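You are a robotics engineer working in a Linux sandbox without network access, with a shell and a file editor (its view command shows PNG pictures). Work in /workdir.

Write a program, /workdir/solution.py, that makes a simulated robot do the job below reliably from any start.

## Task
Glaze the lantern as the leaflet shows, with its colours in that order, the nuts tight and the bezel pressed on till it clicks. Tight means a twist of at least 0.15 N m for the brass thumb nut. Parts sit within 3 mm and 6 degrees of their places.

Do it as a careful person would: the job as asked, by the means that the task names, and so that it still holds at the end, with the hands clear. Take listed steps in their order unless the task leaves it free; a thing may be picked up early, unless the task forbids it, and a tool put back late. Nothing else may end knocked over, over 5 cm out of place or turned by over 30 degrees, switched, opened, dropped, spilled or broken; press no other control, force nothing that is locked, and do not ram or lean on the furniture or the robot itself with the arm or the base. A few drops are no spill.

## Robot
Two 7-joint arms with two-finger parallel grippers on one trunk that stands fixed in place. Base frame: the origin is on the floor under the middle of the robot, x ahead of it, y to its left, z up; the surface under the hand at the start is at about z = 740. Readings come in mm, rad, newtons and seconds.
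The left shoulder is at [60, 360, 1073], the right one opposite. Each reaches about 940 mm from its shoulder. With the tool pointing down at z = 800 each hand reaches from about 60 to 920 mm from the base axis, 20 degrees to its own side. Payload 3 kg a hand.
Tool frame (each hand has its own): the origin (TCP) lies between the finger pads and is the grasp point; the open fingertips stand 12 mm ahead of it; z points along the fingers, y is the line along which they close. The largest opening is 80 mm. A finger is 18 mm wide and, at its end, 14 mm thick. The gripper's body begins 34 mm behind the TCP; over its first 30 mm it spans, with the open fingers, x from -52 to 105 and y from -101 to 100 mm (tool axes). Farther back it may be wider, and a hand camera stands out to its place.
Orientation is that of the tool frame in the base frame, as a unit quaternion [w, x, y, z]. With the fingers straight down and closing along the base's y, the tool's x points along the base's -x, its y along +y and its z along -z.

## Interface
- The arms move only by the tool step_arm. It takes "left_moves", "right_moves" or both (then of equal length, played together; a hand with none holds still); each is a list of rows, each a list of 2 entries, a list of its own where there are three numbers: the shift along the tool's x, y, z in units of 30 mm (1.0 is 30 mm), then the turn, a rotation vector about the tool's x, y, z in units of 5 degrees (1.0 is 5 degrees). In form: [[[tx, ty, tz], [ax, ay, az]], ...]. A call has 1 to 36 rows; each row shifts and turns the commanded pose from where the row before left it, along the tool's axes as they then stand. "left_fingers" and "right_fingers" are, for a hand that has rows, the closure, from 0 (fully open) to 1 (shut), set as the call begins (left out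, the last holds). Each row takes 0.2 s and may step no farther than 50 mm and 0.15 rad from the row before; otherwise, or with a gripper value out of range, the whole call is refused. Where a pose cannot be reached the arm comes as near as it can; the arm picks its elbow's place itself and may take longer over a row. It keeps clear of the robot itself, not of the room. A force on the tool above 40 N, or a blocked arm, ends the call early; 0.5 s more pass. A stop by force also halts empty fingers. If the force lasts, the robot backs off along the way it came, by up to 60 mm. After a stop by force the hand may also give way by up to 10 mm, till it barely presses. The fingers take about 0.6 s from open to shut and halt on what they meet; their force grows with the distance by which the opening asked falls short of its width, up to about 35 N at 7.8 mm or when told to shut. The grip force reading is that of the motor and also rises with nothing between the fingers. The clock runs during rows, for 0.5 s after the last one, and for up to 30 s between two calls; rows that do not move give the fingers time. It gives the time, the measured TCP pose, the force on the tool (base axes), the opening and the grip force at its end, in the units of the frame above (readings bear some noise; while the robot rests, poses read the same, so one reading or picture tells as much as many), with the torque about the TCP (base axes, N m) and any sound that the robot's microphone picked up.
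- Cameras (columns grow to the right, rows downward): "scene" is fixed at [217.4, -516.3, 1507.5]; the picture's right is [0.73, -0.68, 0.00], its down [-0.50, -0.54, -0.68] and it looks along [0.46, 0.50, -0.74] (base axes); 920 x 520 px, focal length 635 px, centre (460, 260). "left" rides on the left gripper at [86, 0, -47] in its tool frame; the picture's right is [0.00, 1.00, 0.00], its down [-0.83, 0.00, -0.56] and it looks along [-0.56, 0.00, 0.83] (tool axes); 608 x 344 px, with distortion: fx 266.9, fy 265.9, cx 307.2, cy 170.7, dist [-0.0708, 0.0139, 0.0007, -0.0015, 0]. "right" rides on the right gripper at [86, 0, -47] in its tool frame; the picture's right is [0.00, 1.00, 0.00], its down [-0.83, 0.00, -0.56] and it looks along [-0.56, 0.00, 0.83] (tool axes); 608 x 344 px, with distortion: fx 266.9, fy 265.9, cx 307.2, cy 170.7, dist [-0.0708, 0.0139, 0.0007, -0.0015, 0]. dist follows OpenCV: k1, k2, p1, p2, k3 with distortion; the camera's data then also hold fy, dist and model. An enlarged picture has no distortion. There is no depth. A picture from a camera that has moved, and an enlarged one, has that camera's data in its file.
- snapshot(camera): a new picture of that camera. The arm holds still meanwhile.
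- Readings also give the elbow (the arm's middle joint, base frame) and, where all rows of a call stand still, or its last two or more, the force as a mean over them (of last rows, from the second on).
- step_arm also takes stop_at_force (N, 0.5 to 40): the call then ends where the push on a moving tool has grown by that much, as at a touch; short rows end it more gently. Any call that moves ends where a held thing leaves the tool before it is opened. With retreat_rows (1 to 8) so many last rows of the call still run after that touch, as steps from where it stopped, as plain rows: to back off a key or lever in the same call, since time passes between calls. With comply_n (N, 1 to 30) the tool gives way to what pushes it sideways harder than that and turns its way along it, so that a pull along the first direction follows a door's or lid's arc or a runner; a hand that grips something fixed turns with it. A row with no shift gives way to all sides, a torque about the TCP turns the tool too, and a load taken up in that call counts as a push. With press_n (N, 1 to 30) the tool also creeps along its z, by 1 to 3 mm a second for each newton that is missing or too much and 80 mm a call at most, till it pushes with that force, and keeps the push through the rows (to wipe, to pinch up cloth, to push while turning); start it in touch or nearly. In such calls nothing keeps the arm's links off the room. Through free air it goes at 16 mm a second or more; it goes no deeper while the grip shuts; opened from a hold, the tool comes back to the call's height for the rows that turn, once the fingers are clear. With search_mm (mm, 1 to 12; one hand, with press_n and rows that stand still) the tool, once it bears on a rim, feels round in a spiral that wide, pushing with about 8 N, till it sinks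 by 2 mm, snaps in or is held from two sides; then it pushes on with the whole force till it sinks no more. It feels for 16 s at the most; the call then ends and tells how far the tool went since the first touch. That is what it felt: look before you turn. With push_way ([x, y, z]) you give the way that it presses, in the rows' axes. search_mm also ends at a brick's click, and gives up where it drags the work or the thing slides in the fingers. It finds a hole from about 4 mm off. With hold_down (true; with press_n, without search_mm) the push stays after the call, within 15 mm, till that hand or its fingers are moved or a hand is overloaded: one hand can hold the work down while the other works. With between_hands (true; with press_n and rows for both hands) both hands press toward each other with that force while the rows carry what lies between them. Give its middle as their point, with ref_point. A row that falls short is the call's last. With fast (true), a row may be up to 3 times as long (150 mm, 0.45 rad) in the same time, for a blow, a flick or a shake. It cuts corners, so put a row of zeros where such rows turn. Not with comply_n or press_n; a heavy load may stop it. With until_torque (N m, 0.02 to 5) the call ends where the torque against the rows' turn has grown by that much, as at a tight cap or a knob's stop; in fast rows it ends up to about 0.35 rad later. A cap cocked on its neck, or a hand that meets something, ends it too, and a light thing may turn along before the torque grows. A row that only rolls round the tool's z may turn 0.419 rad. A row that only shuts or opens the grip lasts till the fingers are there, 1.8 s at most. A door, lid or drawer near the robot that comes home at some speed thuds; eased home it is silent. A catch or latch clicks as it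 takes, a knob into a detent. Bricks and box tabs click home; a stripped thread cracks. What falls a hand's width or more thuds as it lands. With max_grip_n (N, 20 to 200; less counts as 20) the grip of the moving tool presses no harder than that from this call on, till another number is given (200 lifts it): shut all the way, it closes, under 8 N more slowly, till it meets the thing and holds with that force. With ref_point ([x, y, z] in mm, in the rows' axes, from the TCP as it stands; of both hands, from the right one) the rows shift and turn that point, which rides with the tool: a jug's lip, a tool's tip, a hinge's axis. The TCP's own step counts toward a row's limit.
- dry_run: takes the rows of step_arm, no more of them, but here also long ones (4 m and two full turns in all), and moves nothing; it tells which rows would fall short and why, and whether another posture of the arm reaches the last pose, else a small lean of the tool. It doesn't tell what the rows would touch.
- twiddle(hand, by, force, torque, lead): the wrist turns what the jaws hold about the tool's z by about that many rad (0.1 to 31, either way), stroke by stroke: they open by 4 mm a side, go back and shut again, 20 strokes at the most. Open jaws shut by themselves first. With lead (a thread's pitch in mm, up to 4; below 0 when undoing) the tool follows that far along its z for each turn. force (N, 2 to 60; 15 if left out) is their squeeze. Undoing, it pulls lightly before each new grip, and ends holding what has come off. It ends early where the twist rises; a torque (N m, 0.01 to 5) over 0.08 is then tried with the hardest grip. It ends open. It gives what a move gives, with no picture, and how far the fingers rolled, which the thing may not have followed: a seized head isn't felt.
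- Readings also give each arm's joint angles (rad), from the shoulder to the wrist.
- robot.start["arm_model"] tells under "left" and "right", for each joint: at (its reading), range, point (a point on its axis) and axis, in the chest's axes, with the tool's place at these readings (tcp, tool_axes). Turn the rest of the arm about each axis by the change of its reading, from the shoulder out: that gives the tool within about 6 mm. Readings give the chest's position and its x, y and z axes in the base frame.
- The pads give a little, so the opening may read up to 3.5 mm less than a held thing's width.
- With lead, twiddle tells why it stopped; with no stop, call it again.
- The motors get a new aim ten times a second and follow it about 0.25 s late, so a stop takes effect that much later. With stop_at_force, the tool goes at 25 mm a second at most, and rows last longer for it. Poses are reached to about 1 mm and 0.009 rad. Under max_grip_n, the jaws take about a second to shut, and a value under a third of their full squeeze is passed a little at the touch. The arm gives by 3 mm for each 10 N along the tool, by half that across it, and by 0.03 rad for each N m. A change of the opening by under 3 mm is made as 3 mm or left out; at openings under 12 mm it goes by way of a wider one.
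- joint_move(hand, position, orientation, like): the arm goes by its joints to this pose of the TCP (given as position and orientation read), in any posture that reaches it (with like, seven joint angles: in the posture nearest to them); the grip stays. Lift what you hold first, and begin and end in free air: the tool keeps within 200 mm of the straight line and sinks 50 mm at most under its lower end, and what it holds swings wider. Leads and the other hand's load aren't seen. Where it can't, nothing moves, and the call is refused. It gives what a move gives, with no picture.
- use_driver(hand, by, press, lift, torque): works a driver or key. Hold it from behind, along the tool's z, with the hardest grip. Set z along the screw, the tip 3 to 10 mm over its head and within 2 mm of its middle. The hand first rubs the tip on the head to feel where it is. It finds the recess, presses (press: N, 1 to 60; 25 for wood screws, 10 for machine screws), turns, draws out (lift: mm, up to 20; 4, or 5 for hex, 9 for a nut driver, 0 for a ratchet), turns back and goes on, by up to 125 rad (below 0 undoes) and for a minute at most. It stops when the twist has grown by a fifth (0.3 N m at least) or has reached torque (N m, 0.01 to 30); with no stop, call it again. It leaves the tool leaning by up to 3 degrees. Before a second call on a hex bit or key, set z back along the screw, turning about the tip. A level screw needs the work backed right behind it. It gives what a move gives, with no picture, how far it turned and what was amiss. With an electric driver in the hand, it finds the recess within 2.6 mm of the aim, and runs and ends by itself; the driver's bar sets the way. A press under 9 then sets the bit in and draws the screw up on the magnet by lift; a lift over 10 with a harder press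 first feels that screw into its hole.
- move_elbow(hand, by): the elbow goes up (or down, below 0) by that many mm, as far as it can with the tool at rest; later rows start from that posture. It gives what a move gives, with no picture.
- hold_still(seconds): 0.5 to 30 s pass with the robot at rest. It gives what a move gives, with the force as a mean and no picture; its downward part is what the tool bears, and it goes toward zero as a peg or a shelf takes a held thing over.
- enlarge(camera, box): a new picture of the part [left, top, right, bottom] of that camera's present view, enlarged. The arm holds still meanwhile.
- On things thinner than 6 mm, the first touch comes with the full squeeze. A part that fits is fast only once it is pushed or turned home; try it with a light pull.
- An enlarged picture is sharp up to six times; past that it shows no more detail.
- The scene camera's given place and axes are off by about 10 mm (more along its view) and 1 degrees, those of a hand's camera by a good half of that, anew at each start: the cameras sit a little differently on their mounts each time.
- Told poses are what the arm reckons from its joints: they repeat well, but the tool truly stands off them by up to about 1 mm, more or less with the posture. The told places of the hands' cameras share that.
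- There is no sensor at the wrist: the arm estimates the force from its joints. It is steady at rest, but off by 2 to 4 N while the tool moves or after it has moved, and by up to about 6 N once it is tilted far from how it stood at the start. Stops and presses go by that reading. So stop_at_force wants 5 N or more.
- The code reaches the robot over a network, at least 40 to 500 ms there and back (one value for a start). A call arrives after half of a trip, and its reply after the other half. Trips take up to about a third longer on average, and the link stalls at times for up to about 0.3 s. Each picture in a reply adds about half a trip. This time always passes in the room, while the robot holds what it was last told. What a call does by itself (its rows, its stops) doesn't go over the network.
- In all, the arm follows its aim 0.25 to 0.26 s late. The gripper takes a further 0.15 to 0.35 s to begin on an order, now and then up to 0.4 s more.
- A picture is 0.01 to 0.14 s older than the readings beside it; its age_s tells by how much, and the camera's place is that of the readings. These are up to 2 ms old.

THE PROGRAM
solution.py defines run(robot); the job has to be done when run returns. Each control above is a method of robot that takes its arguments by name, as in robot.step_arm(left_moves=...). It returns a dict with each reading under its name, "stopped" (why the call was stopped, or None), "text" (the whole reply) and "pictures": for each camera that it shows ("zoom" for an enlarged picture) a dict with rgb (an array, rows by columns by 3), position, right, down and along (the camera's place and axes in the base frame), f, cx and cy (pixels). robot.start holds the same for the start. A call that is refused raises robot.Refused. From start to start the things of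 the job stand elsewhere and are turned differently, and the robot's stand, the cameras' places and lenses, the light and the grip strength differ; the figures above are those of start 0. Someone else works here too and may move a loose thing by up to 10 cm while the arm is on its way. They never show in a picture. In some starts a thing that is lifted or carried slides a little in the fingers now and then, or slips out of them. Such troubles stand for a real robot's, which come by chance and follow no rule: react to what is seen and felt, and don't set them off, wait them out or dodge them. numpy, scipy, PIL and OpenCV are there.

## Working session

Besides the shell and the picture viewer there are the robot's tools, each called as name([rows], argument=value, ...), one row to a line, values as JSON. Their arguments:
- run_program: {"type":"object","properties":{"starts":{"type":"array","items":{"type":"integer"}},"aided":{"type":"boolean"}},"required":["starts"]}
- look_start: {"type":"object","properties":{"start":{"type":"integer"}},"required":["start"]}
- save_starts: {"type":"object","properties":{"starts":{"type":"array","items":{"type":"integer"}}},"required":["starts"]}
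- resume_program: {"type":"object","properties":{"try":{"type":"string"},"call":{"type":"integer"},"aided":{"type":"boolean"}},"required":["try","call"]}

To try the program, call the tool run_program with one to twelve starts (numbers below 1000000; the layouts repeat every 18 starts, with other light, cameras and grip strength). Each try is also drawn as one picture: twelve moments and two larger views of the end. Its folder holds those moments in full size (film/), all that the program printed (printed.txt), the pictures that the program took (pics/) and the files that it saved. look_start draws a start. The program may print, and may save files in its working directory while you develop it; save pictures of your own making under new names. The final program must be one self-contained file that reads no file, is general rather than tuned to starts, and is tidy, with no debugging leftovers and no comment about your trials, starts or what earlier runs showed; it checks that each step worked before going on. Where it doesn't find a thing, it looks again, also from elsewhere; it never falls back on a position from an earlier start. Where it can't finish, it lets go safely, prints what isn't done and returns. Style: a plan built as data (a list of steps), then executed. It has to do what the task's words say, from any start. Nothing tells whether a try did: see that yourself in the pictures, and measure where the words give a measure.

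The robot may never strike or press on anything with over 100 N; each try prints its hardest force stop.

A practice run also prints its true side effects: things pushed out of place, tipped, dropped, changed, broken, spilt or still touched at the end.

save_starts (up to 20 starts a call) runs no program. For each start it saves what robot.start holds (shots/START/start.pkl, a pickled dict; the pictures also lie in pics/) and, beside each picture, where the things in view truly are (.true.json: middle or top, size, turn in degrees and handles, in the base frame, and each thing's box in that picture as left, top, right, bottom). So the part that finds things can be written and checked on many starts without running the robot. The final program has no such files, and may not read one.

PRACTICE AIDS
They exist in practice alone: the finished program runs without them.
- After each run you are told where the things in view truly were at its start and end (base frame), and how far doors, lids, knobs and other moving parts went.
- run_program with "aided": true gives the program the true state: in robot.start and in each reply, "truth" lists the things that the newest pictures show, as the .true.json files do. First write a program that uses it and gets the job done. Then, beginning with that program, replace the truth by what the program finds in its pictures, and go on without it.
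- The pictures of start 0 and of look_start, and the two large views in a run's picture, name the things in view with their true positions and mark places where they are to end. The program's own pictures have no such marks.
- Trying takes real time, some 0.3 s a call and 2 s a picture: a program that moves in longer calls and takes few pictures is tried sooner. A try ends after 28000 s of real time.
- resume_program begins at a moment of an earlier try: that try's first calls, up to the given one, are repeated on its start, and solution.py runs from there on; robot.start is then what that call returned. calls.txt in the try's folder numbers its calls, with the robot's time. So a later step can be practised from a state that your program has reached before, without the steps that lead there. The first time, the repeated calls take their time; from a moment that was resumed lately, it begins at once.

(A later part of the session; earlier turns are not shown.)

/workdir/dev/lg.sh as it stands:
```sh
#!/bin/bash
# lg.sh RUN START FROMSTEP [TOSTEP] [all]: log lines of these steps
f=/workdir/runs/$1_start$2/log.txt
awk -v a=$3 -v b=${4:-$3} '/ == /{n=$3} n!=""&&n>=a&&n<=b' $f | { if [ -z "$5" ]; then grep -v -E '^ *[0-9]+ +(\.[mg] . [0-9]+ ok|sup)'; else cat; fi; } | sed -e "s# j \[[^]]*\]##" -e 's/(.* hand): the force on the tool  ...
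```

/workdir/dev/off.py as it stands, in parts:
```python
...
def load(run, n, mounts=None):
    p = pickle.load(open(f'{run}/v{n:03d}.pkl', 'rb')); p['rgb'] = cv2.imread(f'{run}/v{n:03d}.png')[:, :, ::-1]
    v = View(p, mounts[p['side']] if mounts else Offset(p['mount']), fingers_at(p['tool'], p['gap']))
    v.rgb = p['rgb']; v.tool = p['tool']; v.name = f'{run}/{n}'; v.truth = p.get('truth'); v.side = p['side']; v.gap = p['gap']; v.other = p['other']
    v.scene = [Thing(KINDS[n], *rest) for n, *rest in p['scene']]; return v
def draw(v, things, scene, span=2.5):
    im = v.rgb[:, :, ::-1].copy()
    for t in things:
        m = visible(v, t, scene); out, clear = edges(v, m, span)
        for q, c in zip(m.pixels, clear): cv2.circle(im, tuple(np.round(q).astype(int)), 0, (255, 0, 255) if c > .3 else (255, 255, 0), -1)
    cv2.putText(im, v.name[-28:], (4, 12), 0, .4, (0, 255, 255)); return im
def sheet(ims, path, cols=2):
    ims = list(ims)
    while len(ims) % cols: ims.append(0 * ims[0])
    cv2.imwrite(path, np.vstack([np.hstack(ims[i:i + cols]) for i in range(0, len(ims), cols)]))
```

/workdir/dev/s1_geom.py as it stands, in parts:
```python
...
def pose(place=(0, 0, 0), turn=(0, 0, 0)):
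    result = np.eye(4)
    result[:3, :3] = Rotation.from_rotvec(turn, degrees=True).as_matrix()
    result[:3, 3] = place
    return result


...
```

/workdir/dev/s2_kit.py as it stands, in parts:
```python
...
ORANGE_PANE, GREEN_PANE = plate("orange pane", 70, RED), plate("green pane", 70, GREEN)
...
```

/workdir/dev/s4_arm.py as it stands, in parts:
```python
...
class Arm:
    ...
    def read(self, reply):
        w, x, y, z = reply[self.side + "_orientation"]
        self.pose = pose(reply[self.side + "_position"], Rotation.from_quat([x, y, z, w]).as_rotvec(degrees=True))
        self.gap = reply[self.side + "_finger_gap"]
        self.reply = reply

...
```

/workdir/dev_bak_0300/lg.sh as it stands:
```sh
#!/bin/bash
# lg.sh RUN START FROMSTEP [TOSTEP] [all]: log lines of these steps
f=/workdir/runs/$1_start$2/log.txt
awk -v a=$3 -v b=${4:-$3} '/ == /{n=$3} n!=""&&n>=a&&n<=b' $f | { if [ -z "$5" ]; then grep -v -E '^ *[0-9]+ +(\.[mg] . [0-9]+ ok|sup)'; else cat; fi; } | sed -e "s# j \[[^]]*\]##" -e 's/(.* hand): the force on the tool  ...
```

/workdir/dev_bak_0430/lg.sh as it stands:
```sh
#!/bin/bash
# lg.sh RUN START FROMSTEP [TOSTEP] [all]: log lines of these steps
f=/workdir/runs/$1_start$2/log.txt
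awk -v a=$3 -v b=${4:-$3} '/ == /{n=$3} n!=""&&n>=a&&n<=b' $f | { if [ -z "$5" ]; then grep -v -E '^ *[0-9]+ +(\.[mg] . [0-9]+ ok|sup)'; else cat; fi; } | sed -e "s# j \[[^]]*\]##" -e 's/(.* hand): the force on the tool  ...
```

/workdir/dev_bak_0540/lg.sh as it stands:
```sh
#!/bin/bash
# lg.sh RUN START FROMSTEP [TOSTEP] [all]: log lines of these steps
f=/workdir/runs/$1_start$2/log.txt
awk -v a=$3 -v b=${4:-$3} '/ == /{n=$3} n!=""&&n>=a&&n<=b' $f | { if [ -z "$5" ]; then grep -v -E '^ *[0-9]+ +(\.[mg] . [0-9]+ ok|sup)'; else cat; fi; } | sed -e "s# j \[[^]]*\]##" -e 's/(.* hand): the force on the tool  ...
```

run_program(starts=[180,182,185,188,191,193,196,199,201,208,210,215], aided=true)

```text
start 180: the program ran to its end; ended at 1098 s after 575 calls; force stops 0; side effects: none; picture: runs/024_start180/film.png
truly, at the start (base frame, mm): battery candle middle [750.0, 200.0, 805.0], turned 0.0 degrees; glass chimney middle [842.0, 180.0, 807.0], turned 0.0 degrees; orange lantern pane middle [670.0, 205.0, 795.0], turned -90.0 degrees; leaded frieze middle [670.0, -405.0, 775.0], turned -90.0 degrees; green lantern pane middle [670.0, 25.0, 795.0], turned -90.0 degrees; leaded frieze middle [670.0, -225.0, 775.0], turned -90.0 degrees; blue lantern pane middle [670.0, 115.0, 795.0], turned -90.0 degrees; leaded frieze middle [670.0, -315.0, 775.0], turned -90.0 degrees; orange lantern pane middle [605.0, 115.0, 795.0], turned -90.0 degrees; leaded frieze middle [605.0, -315.0, 775.0], turned -90.0 degrees; green lantern pane middle [605.0, 205.0, 795.0], turned -90.0 degrees; leaded frieze middle [605.0, -405.0, 775.0], turned -90.0 degrees; blue lantern pane middle [605.0, 25.0, 795.0], turned -90.0 degrees; leaded frieze middle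 [605.0, -225.0, 775.0], turned -90.0 degrees; lantern roof middle [798.0, -345.0, 779.0], turned -90.0 degrees; red glass roundel middle [750.0, 100.0, 780.0], turned 0.0 degrees
truly, at the end (base frame, mm): battery candle middle [770.0, -100.0, 819.0], turned -2.0 degrees; glass chimney middle [771.0, -100.0, 821.0], turned 26.0 degrees; orange lantern pane middle [711.0, -99.0, 809.0], turned -90.0 degrees; leaded frieze middle [740.0, -152.0, 859.0], turned -31.0 degrees; green lantern pane middle [740.0, -152.0, 809.0], turned -30.0 degrees; leaded frieze middle [801.0, -152.0, 859.0], turned -150.0 degrees; blue lantern pane middle [801.0, -152.0, 809.0], turned -150.0 degrees; leaded frieze middle [710.0, -99.0, 859.0], turned -90.0 degrees; orange lantern pane middle [831.0, -100.0, 809.0], turned -90.0 degrees; green lantern pane middle [802.0, -47.0, 809.0], turned 151.0 degrees; blue lantern pane middle [741.0, -46.0, 809.0], turned -150.0 degrees; leaded frieze middle [802.0, -47.0, 859.0], turned -30.0 degrees; lantern roof middle [771.0, -100.0, 895.0], turned -90.0 degrees; red glass roundel middle [750.0, 100.0, 780.0], turned 0.0 degrees; brass thumb nut middle [634.0, -9.0, 770.0], turned 172.0 degrees; brass thumb nut middle [622.0, -102.0, 768.0], turned 7.0 degrees
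Stopped: the nut does not go in. Not fitted: nut, nut, roundel, bezel.

start 182: the program ran to its end; ended at 1453 s after 756 calls; force stops 0; side effects: none; picture: runs/024_start182/film.png
truly, at the start (base frame, mm): battery candle middle [750.0, 150.0, 805.0], turned 0.0 degrees; glass chimney middle [842.0, 130.0, 807.0], turned 0.0 degrees; orange lantern pane middle [670.0, 155.0, 795.0], turned -90.0 degrees; leaded frieze middle [670.0, -455.0, 775.0], turned -90.0 degrees; green lantern pane middle [670.0, -25.0, 795.0], turned -90.0 degrees; leaded frieze middle [670.0, -275.0, 775.0], turned -90.0 degrees; blue lantern pane middle [670.0, 65.0, 795.0], turned -90.0 degrees; leaded frieze middle [670.0, -365.0, 775.0], turned -90.0 degrees; orange lantern pane middle [605.0, 65.0, 795.0], turned -90.0 degrees; leaded frieze middle [605.0, -365.0, 775.0], turned -90.0 degrees; green lantern pane middle [605.0, 155.0, 795.0], turned -90.0 degrees; leaded frieze middle [605.0, -455.0, 775.0], turned -90.0 degrees; blue lantern pane middle [605.0, -25.0, 795.0], turned -90.0 degrees; leaded frieze middle [605.0, -275.0, 775.0], turned -90.0 degrees; lantern roof middle [798.0, -395.0, 779.0], turned -90.0 degrees; red glass roundel middle [750.0, 50.0, 780.0], turned 0.0 degrees
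truly, at the end (base frame, mm): battery candle middle [770.0, -150.0, 819.0], turned 0.0 degrees; glass chimney middle [769.0, -150.0, 821.0], turned 25.0 degrees; orange lantern pane middle [830.0, -149.0, 809.0], turned -90.0 degrees; green lantern pane middle [800.0, -97.0, 809.0], turned -30.0 degrees; leaded frieze middle [800.0, -202.0, 859.0], turned -150.0 degrees; blue lantern pane middle [800.0, -202.0, 809.0], turned -150.0 degrees; orange lantern pane middle [709.0, -150.0, 809.0], turned -90.0 degrees; leaded frieze middle [739.0, -203.0, 859.0], turned 150.0 degrees; green lantern pane middle [739.0, -203.0, 809.0], turned -30.0 degrees; blue lantern pane middle [740.0, -97.0, 809.0], turned -150.0 degrees; leaded frieze middle [800.0, -97.0, 859.0], turned -30.0 degrees; lantern roof middle [769.0, -150.0, 895.0], turned -90.0 degrees; red glass roundel middle [770.0, -151.0, 914.0], turned 0.0 degrees; brass thumb nut middle [770.0, -220.0, 887.0], turned 2.0 degrees; brass thumb nut middle [709.0, -115.0, 887.0], turned 140.0 degrees; brass thumb nut middle [830.0, -115.0, 887.0], turned -14.0 degrees
The lantern is glazed.

start 185: the program ran to its end; ended at 1370 s after 787 calls; force stops 0; side effects: none; picture: runs/024_start185/film.png
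truly, at the start (base frame, mm): battery candle middle [750.0, 100.0, 805.0], turned 0.0 degrees; glass chimney middle [842.0, 80.0, 807.0], turned 0.0 degrees; orange lantern pane middle [670.0, 105.0, 795.0], turned -90.0 degrees; leaded frieze middle [670.0, -505.0, 775.0], turned -90.0 degrees; green lantern pane middle [670.0, -75.0, 795.0], turned -90.0 degrees; leaded frieze middle [670.0, -325.0, 775.0], turned -90.0 degrees; blue lantern pane middle [670.0, 15.0, 795.0], turned -90.0 degrees; leaded frieze middle [670.0, -415.0, 775.0], turned -90.0 degrees; orange lantern pane middle [605.0, 15.0, 795.0], turned -90.0 degrees; leaded frieze middle [605.0, -415.0, 775.0], turned -90.0 degrees; green lantern pane middle [605.0, 105.0, 795.0], turned -90.0 degrees; leaded frieze middle [605.0, -505.0, 775.0], turned -90.0 degrees; blue lantern pane middle [605.0, -75.0, 795.0], turned -90.0 degrees; leaded frieze middle [605.0, -325.0, 775.0], turned -90.0 degrees; lantern roof middle [798.0, -445.0, 779.0], turned -90.0 degrees; red glass roundel middle [750.0, 0.0, 780.0], turned 0.0 degrees
truly, at the end (base frame, mm): battery candle middle [767.0, -200.0, 819.0], turned 43.0 degrees; glass chimney middle [767.0, -199.0, 821.0], turned 28.0 degrees; orange lantern pane middle [828.0, -201.0, 809.0], turned -91.0 degrees; leaded frieze middle [706.0, -198.0, 859.0], turned -91.0 degrees; green lantern pane middle [798.0, -148.0, 809.0], turned -31.0 degrees; leaded frieze middle [799.0, -148.0, 859.0], turned -31.0 degrees; blue lantern pane middle [796.0, -253.0, 809.0], turned -151.0 degrees; leaded frieze middle [796.0, -254.0, 859.0], turned -151.0 degrees; orange lantern pane middle [706.0, -198.0, 809.0], turned -91.0 degrees; green lantern pane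 middle [735.0, -252.0, 809.0], turned -31.0 degrees; leaded frieze middle [735.0, -251.0, 859.0], turned 148.0 degrees; blue lantern pane middle [738.0, -147.0, 809.0], turned -151.0 degrees; leaded frieze middle [828.0, -201.0, 859.0], turned -92.0 degrees; lantern roof middle [767.0, -200.0, 895.0], turned -92.0 degrees; red glass roundel middle [766.0, -199.0, 914.0], turned -18.0 degrees; brass thumb nut middle [765.0, -270.0, 887.0], turned 4.0 degrees
The lantern is glazed.

start 188: the program ran to its end; ended at 1552 s after 807 calls; force stops 0; side effects: none; picture: runs/024_start188/film.png
truly, at the start (base frame, mm): battery candle middle [750.0, 50.0, 805.0], turned 0.0 degrees; glass chimney middle [842.0, 30.0, 807.0], turned 0.0 degrees; orange lantern pane middle [670.0, 55.0, 795.0], turned -90.0 degrees; leaded frieze middle [670.0, -555.0, 775.0], turned -90.0 degrees; green lantern pane middle [670.0, -125.0, 795.0], turned -90.0 degrees; leaded frieze middle [670.0, -375.0, 775.0], turned -90.0 degrees; blue lantern pane middle [670.0, -35.0, 795.0], turned -90.0 degrees; leaded frieze middle [670.0, -465.0, 775.0], turned -90.0 degrees; orange lantern pane middle [605.0, -35.0, 795.0], turned -90.0 degrees; leaded frieze middle [605.0, -465.0, 775.0], turned -90.0 degrees; green lantern pane middle [605.0, 55.0, 795.0], turned -90.0 degrees; leaded frieze middle [605.0, -555.0, 775.0], turned -90.0 degrees; blue lantern pane middle [605.0, -125.0, 795.0], turned -90.0 degrees; leaded frieze middle [605.0, -375.0, 775.0], turned -90.0 degrees; lantern roof middle [798.0, -495.0, 779.0], turned -90.0 degrees; red glass roundel middle [750.0, -50.0, 780.0], turned 0.0 degrees
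truly, at the end (base frame, mm): battery candle middle [770.0, -251.0, 819.0], turned -1.0 degrees; glass chimney middle [772.0, -250.0, 821.0], turned 0.0 degrees; orange lantern pane middle [710.0, -250.0, 809.0], turned -91.0 degrees; leaded frieze middle [710.0, -250.0, 859.0], turned -91.0 degrees; green lantern pane middle [802.0, -199.0, 809.0], turned -30.0 degrees; leaded frieze middle [831.0, -251.0, 859.0], turned -92.0 degrees; blue lantern pane middle [741.0, -197.0, 809.0], turned -151.0 degrees; leaded frieze middle [801.0, -304.0, 859.0], turned -151.0 degrees; orange lantern pane middle [831.0, -252.0, 809.0], turned -91.0 degrees; green lantern pane middle [740.0, -303.0, 809.0], turned -31.0 degrees; leaded frieze middle [740.0, -303.0, 859.0], turned 149.0 degrees; blue lantern pane middle [801.0, -304.0, 809.0], turned -151.0 degrees; lantern roof middle [771.0, -251.0, 895.0], turned -91.0 degrees; red glass roundel middle [772.0, -252.0, 914.0], turned -16.0 degrees; brass thumb nut middle [770.0, -321.0, 887.0], turned -4.0 degrees; brass thumb nut middle [710.0, -215.0, 887.0], turned -76.0 degrees
The lantern is glazed.

start 191: the program ran to its end; ended at 1407 s after 798 calls; force stops 0; side effects: none; picture: runs/024_start191/film.png
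truly, at the start (base frame, mm): battery candle middle [750.0, 250.0, 805.0], turned 0.0 degrees; glass chimney middle [842.0, 230.0, 807.0], turned 0.0 degrees; orange lantern pane middle [670.0, 255.0, 795.0], turned -90.0 degrees; leaded frieze middle [670.0, -355.0, 775.0], turned -90.0 degrees; green lantern pane middle [670.0, 75.0, 795.0], turned -90.0 degrees; leaded frieze middle [670.0, -175.0, 775.0], turned -90.0 degrees; blue lantern pane middle [670.0, 165.0, 795.0], turned -90.0 degrees; leaded frieze middle [670.0, -265.0, 775.0], turned -90.0 degrees; orange lantern pane middle [605.0, 165.0, 795.0], turned -90.0 degrees; leaded frieze middle [605.0, -265.0, 775.0], turned -90.0 degrees; green lantern pane middle [605.0, 255.0, 795.0], turned -90.0 degrees; leaded frieze middle [605.0, -355.0, 775.0], turned -90.0 degrees; blue lantern pane middle [605.0, 75.0, 795.0], turned -90.0 degrees; leaded frieze middle [605.0, -175.0, 775.0], turned -90.0 degrees; lantern roof middle [798.0, -295.0, 779.0], turned -90.0 degrees; red glass roundel middle [750.0, 150.0, 780.0], turned 0.0 degrees
truly, at the end (base frame, mm): battery candle middle [771.0, -51.0, 819.0], turned 29.0 degrees; glass chimney middle [771.0, -51.0, 821.0], turned 15.0 degrees; orange lantern pane middle [710.0, -50.0, 809.0], turned -91.0 degrees; green lantern pane middle [740.0, -103.0, 809.0], turned -31.0 degrees; leaded frieze middle [800.0, -103.0, 859.0], turned -150.0 degrees; blue lantern pane middle [742.0, 2.0, 809.0], turned 29.0 degrees; leaded frieze middle [740.0, -103.0, 859.0], turned -31.0 degrees; orange lantern pane middle [832.0, -51.0, 809.0], turned -91.0 degrees; green lantern pane middle [802.0, 2.0, 809.0], turned -31.0 degrees; blue lantern pane middle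 [801.0, -103.0, 809.0], turned -151.0 degrees; leaded frieze middle [802.0, 2.0, 859.0], turned -30.0 degrees; lantern roof middle [772.0, -51.0, 895.0], turned -91.0 degrees; red glass roundel middle [772.0, -50.0, 914.0], turned 0.0 degrees; brass thumb nut middle [711.0, -15.0, 887.0], turned 55.0 degrees; brass thumb nut middle [770.0, -121.0, 887.0], turned 57.0 degrees; brass thumb nut middle [832.0, -16.0, 887.0], turned -38.0 degrees
The lantern is glazed.

start 193: the program ran to its end; ended at 335 s after 182 calls; force stops 0; side effects: none; picture: runs/024_start193/film.png
truly, at the start (base frame, mm): battery candle middle [800.0, 250.0, 805.0], turned 0.0 degrees; glass chimney middle [892.0, 230.0, 807.0], turned 0.0 degrees; orange lantern pane middle [720.0, 255.0, 795.0], turned -90.0 degrees; leaded frieze middle [720.0, -355.0, 775.0], turned -90.0 degrees; green lantern pane middle [720.0, 75.0, 795.0], turned -90.0 degrees; leaded frieze middle [720.0, -175.0, 775.0], turned -90.0 degrees; blue lantern pane middle [720.0, 165.0, 795.0], turned -90.0 degrees; leaded frieze middle [720.0, -265.0, 775.0], turned -90.0 degrees; orange lantern pane middle [655.0, 165.0, 795.0], turned -90.0 degrees; leaded frieze middle [655.0, -265.0, 775.0], turned -90.0 degrees; green lantern pane middle [655.0, 255.0, 795.0], turned -90.0 degrees; leaded frieze middle [655.0, -355.0, 775.0], turned -90.0 degrees; blue lantern pane middle [655.0, 75.0, 795.0], turned -90.0 degrees; leaded frieze middle [655.0, -175.0, 775.0], turned -90.0 degrees; lantern roof middle [848.0, -295.0, 779.0], turned -90.0 degrees; red glass roundel middle [800.0, 150.0, 780.0], turned 0.0 degrees
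truly, at the end (base frame, mm): battery candle middle [787.0, -68.0, 819.0], turned -2.0 degrees; glass chimney middle [788.0, -68.0, 821.0], turned -30.0 degrees; orange lantern pane middle [727.0, -67.0, 809.0], turned -90.0 degrees; leaded frieze middle [720.0, -355.0, 775.0], turned -90.0 degrees; green lantern pane middle [721.0, 74.0, 802.0], turned -90.0 degrees; leaded frieze middle [720.0, -175.0, 775.0], turned -90.0 degrees; blue lantern pane middle [720.0, 165.0, 795.0], turned -90.0 degrees; leaded frieze middle [720.0, -265.0, 775.0], turned -90.0 degrees; orange lantern pane middle [655.0, 165.0, 795.0], turned -90.0 degrees; leaded frieze middle [655.0, -265.0, 775.0], turned -90.0 degrees; green lantern pane middle [655.0, 255.0, 795.0], turned -90.0 degrees; leaded frieze middle [655.0, -355.0, 775.0], turned -90.0 degrees; blue lantern pane middle [655.0, 75.0, 795.0], turned -90.0 degrees; leaded frieze middle [655.0, -175.0, 775.0], turned -90.0 degrees; lantern roof middle [848.0, -295.0, 779.0], turned -90.0 degrees; red glass roundel middle [800.0, 150.0, 780.0], turned 0.0 degrees
Stopped: the green pane does not go in. Not fitted: green pane, blue pane, orange pane, green pane, blue pane, frieze, frieze, frieze, frieze, frieze, frieze, roof, nut, nut, nut, roundel, bezel.

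start 196: the program ran to its end; ended at 1454 s after 799 calls; force stops 0; side effects: none; picture: runs/024_start196/film.png
truly, at the start (base frame, mm): battery candle middle [750.0, 50.0, 805.0], turned 0.0 degrees; glass chimney middle [842.0, 30.0, 807.0], turned 0.0 degrees; orange lantern pane middle [670.0, 55.0, 795.0], turned -90.0 degrees; leaded frieze middle [670.0, -555.0, 775.0], turned -90.0 degrees; green lantern pane middle [670.0, -125.0, 795.0], turned -90.0 degrees; leaded frieze middle [670.0, -375.0, 775.0], turned -90.0 degrees; blue lantern pane middle [670.0, -35.0, 795.0], turned -90.0 degrees; leaded frieze middle [670.0, -465.0, 775.0], turned -90.0 degrees; orange lantern pane middle [605.0, -35.0, 795.0], turned -90.0 degrees; leaded frieze middle [605.0, -465.0, 775.0], turned -90.0 degrees; green lantern pane middle [605.0, 55.0, 795.0], turned -90.0 degrees; leaded frieze middle [605.0, -555.0, 775.0], turned -90.0 degrees; blue lantern pane middle [605.0, -125.0, 795.0], turned -90.0 degrees; leaded frieze middle [605.0, -375.0, 775.0], turned -90.0 degrees; lantern roof middle [798.0, -495.0, 779.0], turned -90.0 degrees; red glass roundel middle [750.0, -50.0, 780.0], turned 0.0 degrees
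truly, at the end (base frame, mm): battery candle middle [771.0, -251.0, 819.0], turned 14.0 degrees; glass chimney middle [771.0, -250.0, 821.0], turned 29.0 degrees; orange lantern pane middle [831.0, -251.0, 809.0], turned -91.0 degrees; leaded frieze middle [739.0, -302.0, 859.0], turned 149.0 degrees; green lantern pane middle [801.0, -199.0, 809.0], turned -31.0 degrees; blue lantern pane middle [800.0, -303.0, 809.0], turned -151.0 degrees; orange lantern pane middle [710.0, -250.0, 809.0], turned -91.0 degrees; leaded frieze middle [800.0, -303.0, 859.0], turned -151.0 degrees; green lantern pane middle [740.0, -302.0, 809.0], turned -31.0 degrees; leaded frieze middle [710.0, -250.0, 859.0], turned -91.0 degrees; blue lantern pane middle [741.0, -198.0, 809.0], turned -151.0 degrees; lantern roof middle [770.0, -250.0, 895.0], turned -91.0 degrees; red glass roundel middle [771.0, -251.0, 914.0], turned -16.0 degrees; brass thumb nut middle [710.0, -215.0, 887.0], turned 175.0 degrees; brass thumb nut middle [769.0, -320.0, 887.0], turned 89.0 degrees; brass thumb nut middle [831.0, -216.0, 887.0], turned 13.0 degrees
The lantern is glazed.

start 199: the program ran to its end; ended at 1346 s after 768 calls; force stops 0; side effects: none; picture: runs/024_start199/film.png
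truly, at the start (base frame, mm): battery candle middle [750.0, 200.0, 805.0], turned 0.0 degrees; glass chimney middle [842.0, 180.0, 807.0], turned 0.0 degrees; orange lantern pane middle [670.0, 205.0, 795.0], turned -90.0 degrees; leaded frieze middle [670.0, -405.0, 775.0], turned -90.0 degrees; green lantern pane middle [670.0, 25.0, 795.0], turned -90.0 degrees; leaded frieze middle [670.0, -225.0, 775.0], turned -90.0 degrees; blue lantern pane middle [670.0, 115.0, 795.0], turned -90.0 degrees; leaded frieze middle [670.0, -315.0, 775.0], turned -90.0 degrees; orange lantern pane middle [605.0, 115.0, 795.0], turned -90.0 degrees; leaded frieze middle [605.0, -315.0, 775.0], turned -90.0 degrees; green lantern pane middle [605.0, 205.0, 795.0], turned -90.0 degrees; leaded frieze middle [605.0, -405.0, 775.0], turned -90.0 degrees; blue lantern pane middle [605.0, 25.0, 795.0], turned -90.0 degrees; leaded frieze middle [605.0, -225.0, 775.0], turned -90.0 degrees; lantern roof middle [798.0, -345.0, 779.0], turned -90.0 degrees; red glass roundel middle [750.0, 100.0, 780.0], turned 0.0 degrees
truly, at the end (base frame, mm): battery candle middle [772.0, -101.0, 819.0], turned -2.0 degrees; glass chimney middle [773.0, -101.0, 821.0], turned -1.0 degrees; orange lantern pane middle [711.0, -100.0, 809.0], turned -91.0 degrees; green lantern pane middle [740.0, -152.0, 809.0], turned -31.0 degrees; leaded frieze middle [801.0, -154.0, 859.0], turned -151.0 degrees; blue lantern pane middle [801.0, -154.0, 809.0], turned -151.0 degrees; leaded frieze middle [740.0, -153.0, 859.0], turned -31.0 degrees; orange lantern pane middle [832.0, -102.0, 809.0], turned -91.0 degrees; green lantern pane middle [803.0, -49.0, 809.0], turned 149.0 degrees; blue lantern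 pane middle [742.0, -47.0, 809.0], turned -151.0 degrees; leaded frieze middle [803.0, -49.0, 859.0], turned -31.0 degrees; lantern roof middle [772.0, -101.0, 895.0], turned -91.0 degrees; red glass roundel middle [773.0, -102.0, 914.0], turned 29.0 degrees; brass thumb nut middle [712.0, -64.0, 887.0], turned -19.0 degrees; brass thumb nut middle [770.0, -171.0, 887.0], turned 13.0 degrees; brass thumb nut middle [833.0, -67.0, 887.0], turned -23.0 degrees
The lantern is glazed.

start 201: the program ran to its end; ended at 1363 s after 781 calls; force stops 0; side effects: none; picture: runs/024_start201/film.png
truly, at the start (base frame, mm): battery candle middle [750.0, 150.0, 805.0], turned 0.0 degrees; glass chimney middle [842.0, 130.0, 807.0], turned 0.0 degrees; orange lantern pane middle [670.0, 155.0, 795.0], turned -90.0 degrees; leaded frieze middle [670.0, -455.0, 775.0], turned -90.0 degrees; green lantern pane middle [670.0, -25.0, 795.0], turned -90.0 degrees; leaded frieze middle [670.0, -275.0, 775.0], turned -90.0 degrees; blue lantern pane middle [670.0, 65.0, 795.0], turned -90.0 degrees; leaded frieze middle [670.0, -365.0, 775.0], turned -90.0 degrees; orange lantern pane middle [605.0, 65.0, 795.0], turned -90.0 degrees; leaded frieze middle [605.0, -365.0, 775.0], turned -90.0 degrees; green lantern pane middle [605.0, 155.0, 795.0], turned -90.0 degrees; leaded frieze middle [605.0, -455.0, 775.0], turned -90.0 degrees; blue lantern pane middle [605.0, -25.0, 795.0], turned -90.0 degrees; leaded frieze middle [605.0, -275.0, 775.0], turned -90.0 degrees; lantern roof middle [798.0, -395.0, 779.0], turned -90.0 degrees; red glass roundel middle [750.0, 50.0, 780.0], turned 0.0 degrees
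truly, at the end (base frame, mm): battery candle middle [771.0, -151.0, 819.0], turned -1.0 degrees; glass chimney middle [771.0, -152.0, 821.0], turned 14.0 degrees; orange lantern pane middle [832.0, -152.0, 809.0], turned -91.0 degrees; green lantern pane middle [802.0, -99.0, 809.0], turned -31.0 degrees; leaded frieze middle [801.0, -204.0, 859.0], turned -151.0 degrees; blue lantern pane middle [801.0, -204.0, 809.0], turned -151.0 degrees; orange lantern pane middle [710.0, -150.0, 809.0], turned -91.0 degrees; green lantern pane middle [740.0, -203.0, 809.0], turned -31.0 degrees; leaded frieze middle [740.0, -203.0, 859.0], turned 149.0 degrees; blue lantern pane middle [742.0, -98.0, 809.0], turned -151.0 degrees; leaded frieze middle [802.0, -99.0, 859.0], turned -31.0 degrees; lantern roof middle [771.0, -152.0, 895.0], turned -91.0 degrees; red glass roundel middle [772.0, -152.0, 914.0], turned -1.0 degrees; brass thumb nut middle [711.0, -115.0, 887.0], turned 72.0 degrees; brass thumb nut middle [770.0, -221.0, 887.0], turned 126.0 degrees; brass thumb nut middle [832.0, -117.0, 887.0], turned -48.0 degrees
The lantern is glazed.

start 208: the program ran to its end; ended at 1578 s after 737 calls; force stops 0; side effects: none; picture: runs/024_start208/film.png
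truly, at the start (base frame, mm): battery candle middle [750.0, 100.0, 805.0], turned 0.0 degrees; glass chimney middle [842.0, 80.0, 807.0], turned 0.0 degrees; orange lantern pane middle [670.0, 105.0, 795.0], turned -90.0 degrees; leaded frieze middle [670.0, -505.0, 775.0], turned -90.0 degrees; green lantern pane middle [670.0, -75.0, 795.0], turned -90.0 degrees; leaded frieze middle [670.0, -325.0, 775.0], turned -90.0 degrees; blue lantern pane middle [670.0, 15.0, 795.0], turned -90.0 degrees; leaded frieze middle [670.0, -415.0, 775.0], turned -90.0 degrees; orange lantern pane middle [605.0, 15.0, 795.0], turned -90.0 degrees; leaded frieze middle [605.0, -415.0, 775.0], turned -90.0 degrees; green lantern pane middle [605.0, 105.0, 795.0], turned -90.0 degrees; leaded frieze middle [605.0, -505.0, 775.0], turned -90.0 degrees; blue lantern pane middle [605.0, -75.0, 795.0], turned -90.0 degrees; leaded frieze middle [605.0, -325.0, 775.0], turned -90.0 degrees; lantern roof middle [798.0, -445.0, 779.0], turned -90.0 degrees; red glass roundel middle [750.0, 0.0, 780.0], turned 0.0 degrees
truly, at the end (base frame, mm): battery candle middle [769.0, -200.0, 819.0], turned -15.0 degrees; glass chimney middle [769.0, -199.0, 821.0], turned 30.0 degrees; orange lantern pane middle [830.0, -199.0, 809.0], turned -90.0 degrees; leaded frieze middle [740.0, -252.0, 859.0], turned 150.0 degrees; green lantern pane middle [800.0, -147.0, 809.0], turned -30.0 degrees; leaded frieze middle [799.0, -147.0, 859.0], turned -30.0 degrees; blue lantern pane middle [739.0, -147.0, 809.0], turned -150.0 degrees; leaded frieze middle [800.0, -252.0, 859.0], turned -150.0 degrees; orange lantern pane middle [709.0, -200.0, 809.0], turned -90.0 degrees; green lantern pane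 middle [740.0, -252.0, 809.0], turned -30.0 degrees; leaded frieze middle [709.0, -200.0, 859.0], turned -90.0 degrees; blue lantern pane middle [800.0, -252.0, 809.0], turned -150.0 degrees; leaded frieze middle [830.0, -200.0, 859.0], turned -90.0 degrees; lantern roof middle [770.0, -200.0, 895.0], turned -90.0 degrees; red glass roundel middle [770.0, -199.0, 914.0], turned -15.0 degrees; brass thumb nut middle [770.0, -270.0, 887.0], turned -6.0 degrees
The lantern is glazed.

start 210: the program ran to its end; ended at 1289 s after 744 calls; force stops 0; side effects: none; picture: runs/024_start210/film.png
truly, at the start (base frame, mm): battery candle middle [750.0, 250.0, 805.0], turned 0.0 degrees; glass chimney middle [842.0, 230.0, 807.0], turned 0.0 degrees; orange lantern pane middle [670.0, 255.0, 795.0], turned -90.0 degrees; leaded frieze middle [670.0, -355.0, 775.0], turned -90.0 degrees; green lantern pane middle [670.0, 75.0, 795.0], turned -90.0 degrees; leaded frieze middle [670.0, -175.0, 775.0], turned -90.0 degrees; blue lantern pane middle [670.0, 165.0, 795.0], turned -90.0 degrees; leaded frieze middle [670.0, -265.0, 775.0], turned -90.0 degrees; orange lantern pane middle [605.0, 165.0, 795.0], turned -90.0 degrees; leaded frieze middle [605.0, -265.0, 775.0], turned -90.0 degrees; green lantern pane middle [605.0, 255.0, 795.0], turned -90.0 degrees; leaded frieze middle [605.0, -355.0, 775.0], turned -90.0 degrees; blue lantern pane middle [605.0, 75.0, 795.0], turned -90.0 degrees; leaded frieze middle [605.0, -175.0, 775.0], turned -90.0 degrees; lantern roof middle [798.0, -295.0, 779.0], turned -90.0 degrees; red glass roundel middle [750.0, 150.0, 780.0], turned 0.0 degrees
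truly, at the end (base frame, mm): battery candle middle [770.0, -51.0, 819.0], turned 29.0 degrees; glass chimney middle [771.0, -51.0, 821.0], turned 14.0 degrees; orange lantern pane middle [710.0, -49.0, 809.0], turned -91.0 degrees; green lantern pane middle [740.0, -102.0, 809.0], turned -31.0 degrees; leaded frieze middle [800.0, -104.0, 859.0], turned -151.0 degrees; blue lantern pane middle [741.0, 2.0, 809.0], turned 29.0 degrees; leaded frieze middle [710.0, -50.0, 859.0], turned -91.0 degrees; orange lantern pane middle [831.0, -51.0, 809.0], turned -91.0 degrees; green lantern pane middle [801.0, 2.0, 809.0], turned -31.0 degrees; leaded frieze middle [740.0, -102.0, 859.0], turned -31.0 degrees; blue lantern pane middle [800.0, -104.0, 809.0], turned -151.0 degrees; lantern roof middle [771.0, -51.0, 895.0], turned -91.0 degrees; red glass roundel middle [771.0, -52.0, 914.0], turned -2.0 degrees; brass thumb nut middle [710.0, -15.0, 887.0], turned 45.0 degrees; brass thumb nut middle [769.0, -120.0, 887.0], turned 81.0 degrees; brass thumb nut middle [832.0, -16.0, 887.0], turned -37.0 degrees
The lantern is glazed.

start 215: the program ran to its end; ended at 1326 s after 804 calls; force stops 0; side effects: none; picture: runs/024_start215/film.png
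truly, at the start (base frame, mm): battery candle middle [750.0, 250.0, 805.0], turned 0.0 degrees; glass chimney middle [842.0, 230.0, 807.0], turned 0.0 degrees; orange lantern pane middle [670.0, 255.0, 795.0], turned -90.0 degrees; leaded frieze middle [670.0, -355.0, 775.0], turned -90.0 degrees; green lantern pane middle [670.0, 75.0, 795.0], turned -90.0 degrees; leaded frieze middle [670.0, -175.0, 775.0], turned -90.0 degrees; blue lantern pane middle [670.0, 165.0, 795.0], turned -90.0 degrees; leaded frieze middle [670.0, -265.0, 775.0], turned -90.0 degrees; orange lantern pane middle [605.0, 165.0, 795.0], turned -90.0 degrees; leaded frieze middle [605.0, -265.0, 775.0], turned -90.0 degrees; green lantern pane middle [605.0, 255.0, 795.0], turned -90.0 degrees; leaded frieze middle [605.0, -355.0, 775.0], turned -90.0 degrees; blue lantern pane middle [605.0, 75.0, 795.0], turned -90.0 degrees; leaded frieze middle [605.0, -175.0, 775.0], turned -90.0 degrees; lantern roof middle [798.0, -295.0, 779.0], turned -90.0 degrees; red glass roundel middle [750.0, 150.0, 780.0], turned 0.0 degrees
truly, at the end (base frame, mm): battery candle middle [771.0, -50.0, 819.0], turned 29.0 degrees; glass chimney middle [772.0, -51.0, 821.0], turned -1.0 degrees; orange lantern pane middle [711.0, -50.0, 809.0], turned -90.0 degrees; green lantern pane middle [740.0, -102.0, 809.0], turned -31.0 degrees; leaded frieze middle [800.0, -103.0, 859.0], turned -151.0 degrees; blue lantern pane middle [742.0, 3.0, 809.0], turned 29.0 degrees; leaded frieze middle [740.0, -102.0, 859.0], turned -31.0 degrees; orange lantern pane middle [832.0, -51.0, 809.0], turned -91.0 degrees; leaded frieze middle [742.0, 3.0, 859.0], turned -151.0 degrees; green lantern pane middle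 [802.0, 1.0, 809.0], turned -31.0 degrees; blue lantern pane middle [801.0, -104.0, 809.0], turned -151.0 degrees; leaded frieze middle [802.0, 1.0, 859.0], turned -31.0 degrees; lantern roof middle [772.0, -51.0, 895.0], turned -91.0 degrees; red glass roundel middle [772.0, -52.0, 914.0], turned -1.0 degrees; brass thumb nut middle [832.0, -16.0, 887.0], turned 46.0 degrees; brass thumb nut middle [711.0, -14.0, 887.0], turned 34.0 degrees
The lantern is glazed.
```

```bash
cd /workdir; dev/lg.sh 024 193 3 3 | head -60; echo; grep -n "== " runs/024_start180/log.txt | tail -5
```

```text
 230 == 3 green pane -120 right cost 18 w3 tilt 0 drop 0.0 stroke 0 from [-68 143] call 109 wall 616
 245 .F r 5 ok [720.5 86.8 829.7] y90 e [0.7 0.2 0.7] 0.2 F [2 1 2] Tz 0.15 Tt 0.15 gap 20.9 
 248 pick d [-0.9 -1.0 -0.0 0.0 0.0 -0.4] true-est [0.2 0.4 1.1]
 256 hover v45 sup 0.21 d [-0.5 1.3 -8.5 -0.9 0.7 0.2] base d [-0.8 -2.1 -1.2 -0.1] at [787.6 -69.3 759.1 -0.4] true-est [-1.3 1.8 0.4] tilt 9
 259 hover v47 sup 0.25 d [-0.6 0.2 -1.1 0.8 0.2 -0.4] base d [-0.1 0.4 -0.5 -0.0] at [787.5 -68.8 758.6 -0.4] true-est [-2.0 1.5 2.3] tilt 10
 263 .F r 26 NO [748.4 -115.5 952.5] y150 e [1.0 -0.0 102.2] 0.3 F [1 -0 1] Tz -0.02 Tt -0.02 gap 1.8 row 8 
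 265 hover v49 sup 0.16 d [-0.4 0.9 -5.4 -0.9 0.1 0.0] base d [0.1 -0.2 0.0 0.1] at [787.6 -69.0 758.7 -0.3] true-est [-2.6 1.4 2.9] tilt 13
 267 hover v51 sup 0.23 d [0.0 1.2 -0.6 -1.3 -0.1 0.1] base d [-0.4 -0.3 0.2 -0.0] at [787.3 -69.3 758.8 -0.4] true-est [-0.9 0.6 4.2] tilt 14
 269 hover v53 sup 0.23 d [-0.3 1.0 0.4 -0.9 0.5 -0.4] base d [0.3 0.4 -0.2 0.1] at [787.5 -68.9 758.6 -0.3] true-est [1.9 -0.5 2.9] tilt 15
 274 .F r 26 NO [754.9 -119.1 950.0] y150 e [0.9 0.4 93.8] 0.2 F [-0 -0 2] Tz 0.01 Tt 0.02 gap 1.8 row 9 
 276 hover v55 sup 0.26 d [0.5 0.2 -2.0 -0.1 -0.1 -0.0] base d [-0.1 -0.1 -0.1 -0.1] at [787.4 -69.0 758.5 -0.3] true-est [0.9 -0.7 4.7] tilt 16
 280 .F r 25 NO [755.7 -121.0 949.2] y150 e [0.6 -0.4 91.2] 0.2 F [1 1 1] Tz 0.12 Tt 0.11 gap 1.8 row 9 
 283 hover v57 sup 0.26 d [0.1 0.5 -1.4 -0.1 -0.1 0.1] base d [0.0 -0.0 0.0 0.2] at [787.5 -69.0 758.5 -0.2] true-est [1.2 -0.7 7.3] tilt 18
 287 .F r 26 NO [753.7 -119.4 950.2] y150 e [0.0 0.3 90.8] 0.3 F [1 -1 1] Tz 0.03 Tt 0.04 gap 1.8 row 9 
 289 hover v59 sup 0.27 d [0.0 0.0 0.1 0.4 -0.2 -0.0] base d [0.1 0.2 0.1 -0.2] at [787.5 -68.8 758.6 -0.4] true-est [0.7 0.0 6.7] tilt 18
 294 .F r 25 NO [754.2 -120.6 949.7] y150 e [0.5 -0.3 90.4] 0.3 F [1 0 0] Tz 0.17 Tt 0.17 gap 1.8 row 10 
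 296 hover v61 sup 0.21 d [0.1 0.9 0.5 -0.5 0.3 0.0] base d [-0.3 -0.2 -0.0 0.0] at [787.2 -69.1 758.5 -0.4] true-est [1.8 -0.8 5.9] tilt 18
 301 .F r 25 NO [756.4 -120.1 948.5] y150 e [0.6 -0.1 89.7] 0.2 F [1 -0 2] Tz 0.10 Tt 0.11 gap 1.8 row 10 
 303 hover v63 sup 0.20 d [-0.3 0.6 -1.8 -0.9 0.2 0.0] base d [-0.1 0.2 0.0 -0.0] at [787.2 -68.9 758.6 -0.4] true-est [1.8 -1.2 8.2] tilt 19
 308 .F r 25 NO [760.2 -123.5 946.9] y150 e [1.1 -0.4 86.3] 0.3 F [1 0 0] Tz 0.09 Tt 0.09 gap 1.8 row 10 
 310 hover v65 sup 0.17 d [0.1 0.6 1.0 -0.4 -0.2 -0.1] base d [0.3 -0.1 0.0 0.2] at [787.5 -68.9 758.6 -0.2] true-est [2.9 -1.8 7.4] tilt 20
 314 .F r 25 NO [757.3 -121.4 948.0] y150 e [0.9 -0.3 88.3] 0.2 F [3 0 -0] Tz 0.10 Tt 0.08 gap 1.8 row 10 
 327 .F r 9 NO [720.6 73.5 855.0] y90 e [1.0 0.8 8.0] 0.3 F [0 1 1] Tz 0.21 Tt 0.21 gap 1.8 row 9 
 335 END wall 833

407: 628 == 14 roof -0 right cost 0 w51 tilt 0 drop 0.0 stroke 0 from [29 -243] call 319 wall 1470
426: 658 == 14 roof -0 right cost 0 w51 tilt 0 drop 0.0 stroke 0 from [29 -244] call 335 wall 1503
448: 686 == 15 nut -0 right cost 31 w22 tilt 20 drop 0.0 stroke 85 from [-149 -55] call 351 wall 1542
589: 950 == 16 nut -0 left cost 24 w22 tilt 0 drop 0.0 stroke 90 from [-149 55] call 486 wall 2103
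611:1002 == 16 nut -0 left cost 24 w22 tilt 0 drop 0.0 stroke 90 from [-149 0] call 509 wall 2157
```

```bash
cd /workdir; dev/lg.sh 024 193 3 3 all | head -22; python3 - <<'EOF'
exec(open('dev/off.py').read())
run = 'runs/024_start193'
ims = []
for n in (45, 44, 47, 46):
    v = load(run, n); t = [t for t in v.scene if t.kind is GREEN_PANE and t.pose[2, 3] > 800][0]
    ims.append(draw(v, [t], v.scene))
sheet(ims, '/tmp/a.png')
EOF
dev/lg.sh 024 180 16 16 | head -70
```

```text
 230 == 3 green pane -120 right cost 18 w3 tilt 0 drop 0.0 stroke 0 from [-68 143] call 109 wall 616
 239 .m l 19 ok [599.9 562.2 1028.9] y-0 e [-0.1 2.2 -0.7] 0.4 F [1 -1 0] Tz -0.07 Tt -0.07 gap 11.2 
 242 .m r 13 ok [720.9 87.5 898.5] y90 e [0.3 -0.1 -0.6] 0.1 F [0 0 -1] Tz 0.05 Tt 0.05 gap 20.9 
 242 sup green pane [43] 0.68
 244 .m r 2 ok [720.0 85.5 850.5] y90 e [0.2 -1.1 -0.5] 0.2 F [0 2 0] Tz 0.05 Tt 0.05 gap 20.9 
 245 .F r 5 ok [720.5 86.8 829.7] y90 e [0.7 0.2 0.7] 0.2 F [2 1 2] Tz 0.15 Tt 0.15 gap 20.9 
 247 .g r 1 ok [720.1 87.1 829.0] y90 e [0.3 0.5 -0.0] 0.4 F [2 1 1] Tz 0.13 Tt 0.13 gap 2.2 
 248 .m r 3 ok [720.5 87.1 850.0] y90 e [0.7 0.5 1.0] 0.4 F [-0 2 -0] Tz -0.08 Tt -0.08 gap 2.2 
 248 pick d [-0.9 -1.0 -0.0 0.0 0.0 -0.4] true-est [0.2 0.4 1.1]
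 251 .m r 13 ok [747.2 -113.0 960.1] y150 e [-0.0 -0.0 -0.2] 0.2 F [1 1 1] Tz 0.10 Tt 0.10 gap 2.0 
 256 .m l 18 ok [814.1 210.3 1047.3] y-95 e [2.4 0.3 -0.7] 0.2 F [-0 0 2] Tz -0.16 Tt -0.09 gap 0.0 
 256 sup green pane [45, 44] 0.48
 256 sup green pane [45, 44] 0.57
 256 sup green pane [45, 44] 0.21
 256 hover v45 sup 0.21 d [-0.5 1.3 -8.5 -0.9 0.7 0.2] base d [-0.8 -2.1 -1.2 -0.1] at [787.6 -69.3 759.1 -0.4] true-est [-1.3 1.8 0.4] tilt 9
 258 .m r 1 ok [748.2 -116.8 967.5] y150 e [-0.1 -0.1 -0.3] 0.3 F [1 0 1] Tz 0.05 Tt 0.05 gap 2.0 
 259 .m l 2 ok [810.9 208.0 1047.3] y-95 e [0.0 0.1 0.5] 0.2 F [-0 0 0] Tz -0.02 Tt -0.12 gap 0.0 
 259 sup green pane [47, 46] 0.59
 259 sup green pane [47, 46] 0.61
 259 sup green pane [47, 46] 0.25
 259 hover v47 sup 0.25 d [-0.6 0.2 -1.1 0.8 0.2 -0.4] base d [-0.1 0.4 -0.5 -0.0] at [787.5 -68.8 758.6 -0.4] true-est [-2.0 1.5 2.3] tilt 10
 261 .m r 1 ok [747.8 -115.3 958.6] y150 e [0.4 0.2 0.3] 0.4 F [1 -1 1] Tz 0.04 Tt 0.04 gap 1.8 
 950 == 16 nut -0 left cost 24 w22 tilt 0 drop 0.0 stroke 90 from [-149 55] call 486 wall 2103
 964 .F l 5 ok [618.8 -44.8 775.4] y-60 e [-0.5 0.4 -0.3] 0.2 F [-1 -0 1] Tz 0.03 Tt 0.03 gap 33.9 
 967 pick d [-1.0 -0.2 0.4 0.0 0.0 0.0] 
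 969 .m l 16 NO [619.6 -45.3 927.8] y-60 e [-88.7 19.2 13.8] 74.8 F [-1 0 1] Tz 0.11 Tt 0.11 gap 0.0 row 4 (left hand): the held thing left the tool; the commanded pose i
 972 LOST the nut is not in the fingers
 986 found nut wall 2141 [-133 96]0/0.85/0.29
1002 POSTURE nut [126, 127, 128] tilt 90 yaw -99 at [-134.8 90.2 11.8] [0.20 0.27 0.14 0.18 0.37 0.37 0.36 0.13 0.16 0.20] ends [28 46 0 28] 
1002 == 16 nut -0 left cost 24 w22 tilt 0 drop 0.0 stroke 90 from [-149 0] call 509 wall 2157
1017 .F l 5 ok [618.6 -99.9 775.7] y-30 e [-0.2 -0.0 0.2] 0.4 F [-1 0 1] Tz -0.08 Tt -0.08 gap 33.9 
1020 pick d [-1.9 -0.8 0.3 0.0 0.0 0.0] 
1027 hover v131 sup 0.58 d [-2.7 0.3 2.7 0.0 -0.0 0.0] base d [1.2 0.1 0.4 0.0] at [770.4 -99.5 759.5 -0.2] 
1029 hover v133 sup 0.55 d [-0.3 -0.1 -0.7 -0.0 -0.0 -0.0] base d [-0.1 -0.1 0.1 0.1] at [770.3 -99.6 759.6 -0.1] 
1033 .F l 3 ok [712.6 -64.5 902.3] y15 e [0.1 -0.6 2.8] 0.2 F [-2 1 4] Tz -0.09 Tt -0.09 gap 20.5 
1036 hover v135 sup 0.66 d [0.3 0.1 -0.4 -0.0 0.0 -0.0] base d [-0.1 -0.2 0.2 0.0] at [770.2 -99.8 759.7 -0.1] 
1040 .F l 3 ok [712.3 -64.3 902.0] y15 e [0.1 0.0 2.7] 0.3 F [-1 1 5] Tz -0.09 Tt -0.09 gap 20.5 
1042 hover v137 sup 0.48 d [0.6 0.0 0.1 -0.0 -0.0 -0.0] base d [-0.0 0.3 -0.1 -0.2] at [770.2 -99.5 759.6 -0.3] 
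1046 .F l 4 ok [712.0 -62.8 902.0] y15 e [0.3 -0.1 3.1] 0.4 F [0 1 5] Tz -0.19 Tt -0.19 gap 20.5 
1048 hover v139 sup 0.59 d [0.1 0.1 -0.0 0.0 0.0 -0.0] base d [0.1 0.0 0.1 0.2] at [770.3 -99.5 759.7 -0.1] 
1052 .F l 4 ok [711.3 -65.3 901.9] y15 e [-0.2 0.3 3.1] 0.2 F [-2 0 6] Tz -0.04 Tt -0.04 gap 20.5 
1055 hover v141 sup 0.54 d [-0.0 0.0 -0.3 0.0 -0.0 0.0] base d [-0.2 -0.1 0.1 0.0] at [770.0 -99.6 759.8 -0.1] 
1059 .F l 4 ok [712.4 -64.3 902.1] y15 e [-0.1 0.1 2.5] 0.2 F [0 0 4] Tz -0.06 Tt -0.06 gap 20.5 
1061 hover v143 sup 0.66 d [0.0 -0.3 0.8 0.0 -0.0 -0.0] base d [-0.0 -0.3 0.0 0.1] at [770.0 -99.9 759.9 0.0] 
1065 .F l 4 ok [710.1 -64.5 900.9] y15 e [0.0 0.1 3.3] 0.2 F [-0 0 5] Tz -0.19 Tt -0.19 gap 20.5 
1068 hover v145 sup 0.49 d [-1.4 0.5 -0.5 0.0 -0.1 -0.0] base d [-0.1 0.3 0.0 -0.1] at [769.9 -99.5 759.9 -0.0] 
1071 .F l 3 ok [712.9 -61.6 902.3] y15 e [0.3 0.0 2.6] 0.4 F [-0 1 4] Tz -0.18 Tt -0.18 gap 20.5 
1074 hover v147 sup 0.56 d [-0.2 -0.6 0.4 0.0 -0.1 0.0] base d [-0.1 0.2 0.2 -0.1] at [769.8 -99.4 760.1 -0.1] 
1078 .F l 4 ok [713.4 -66.2 902.3] y15 e [0.7 -0.2 2.6] 0.2 F [-2 2 6] Tz -0.02 Tt -0.02 gap 20.5 
1089 .F l 9 ok [622.1 -101.7 775.9] y-30 e [0.3 -0.0 3.1] 0.4 F [-2 2 7] Tz -0.07 Tt -0.07 gap 20.5 
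1098 END wall 2327
```

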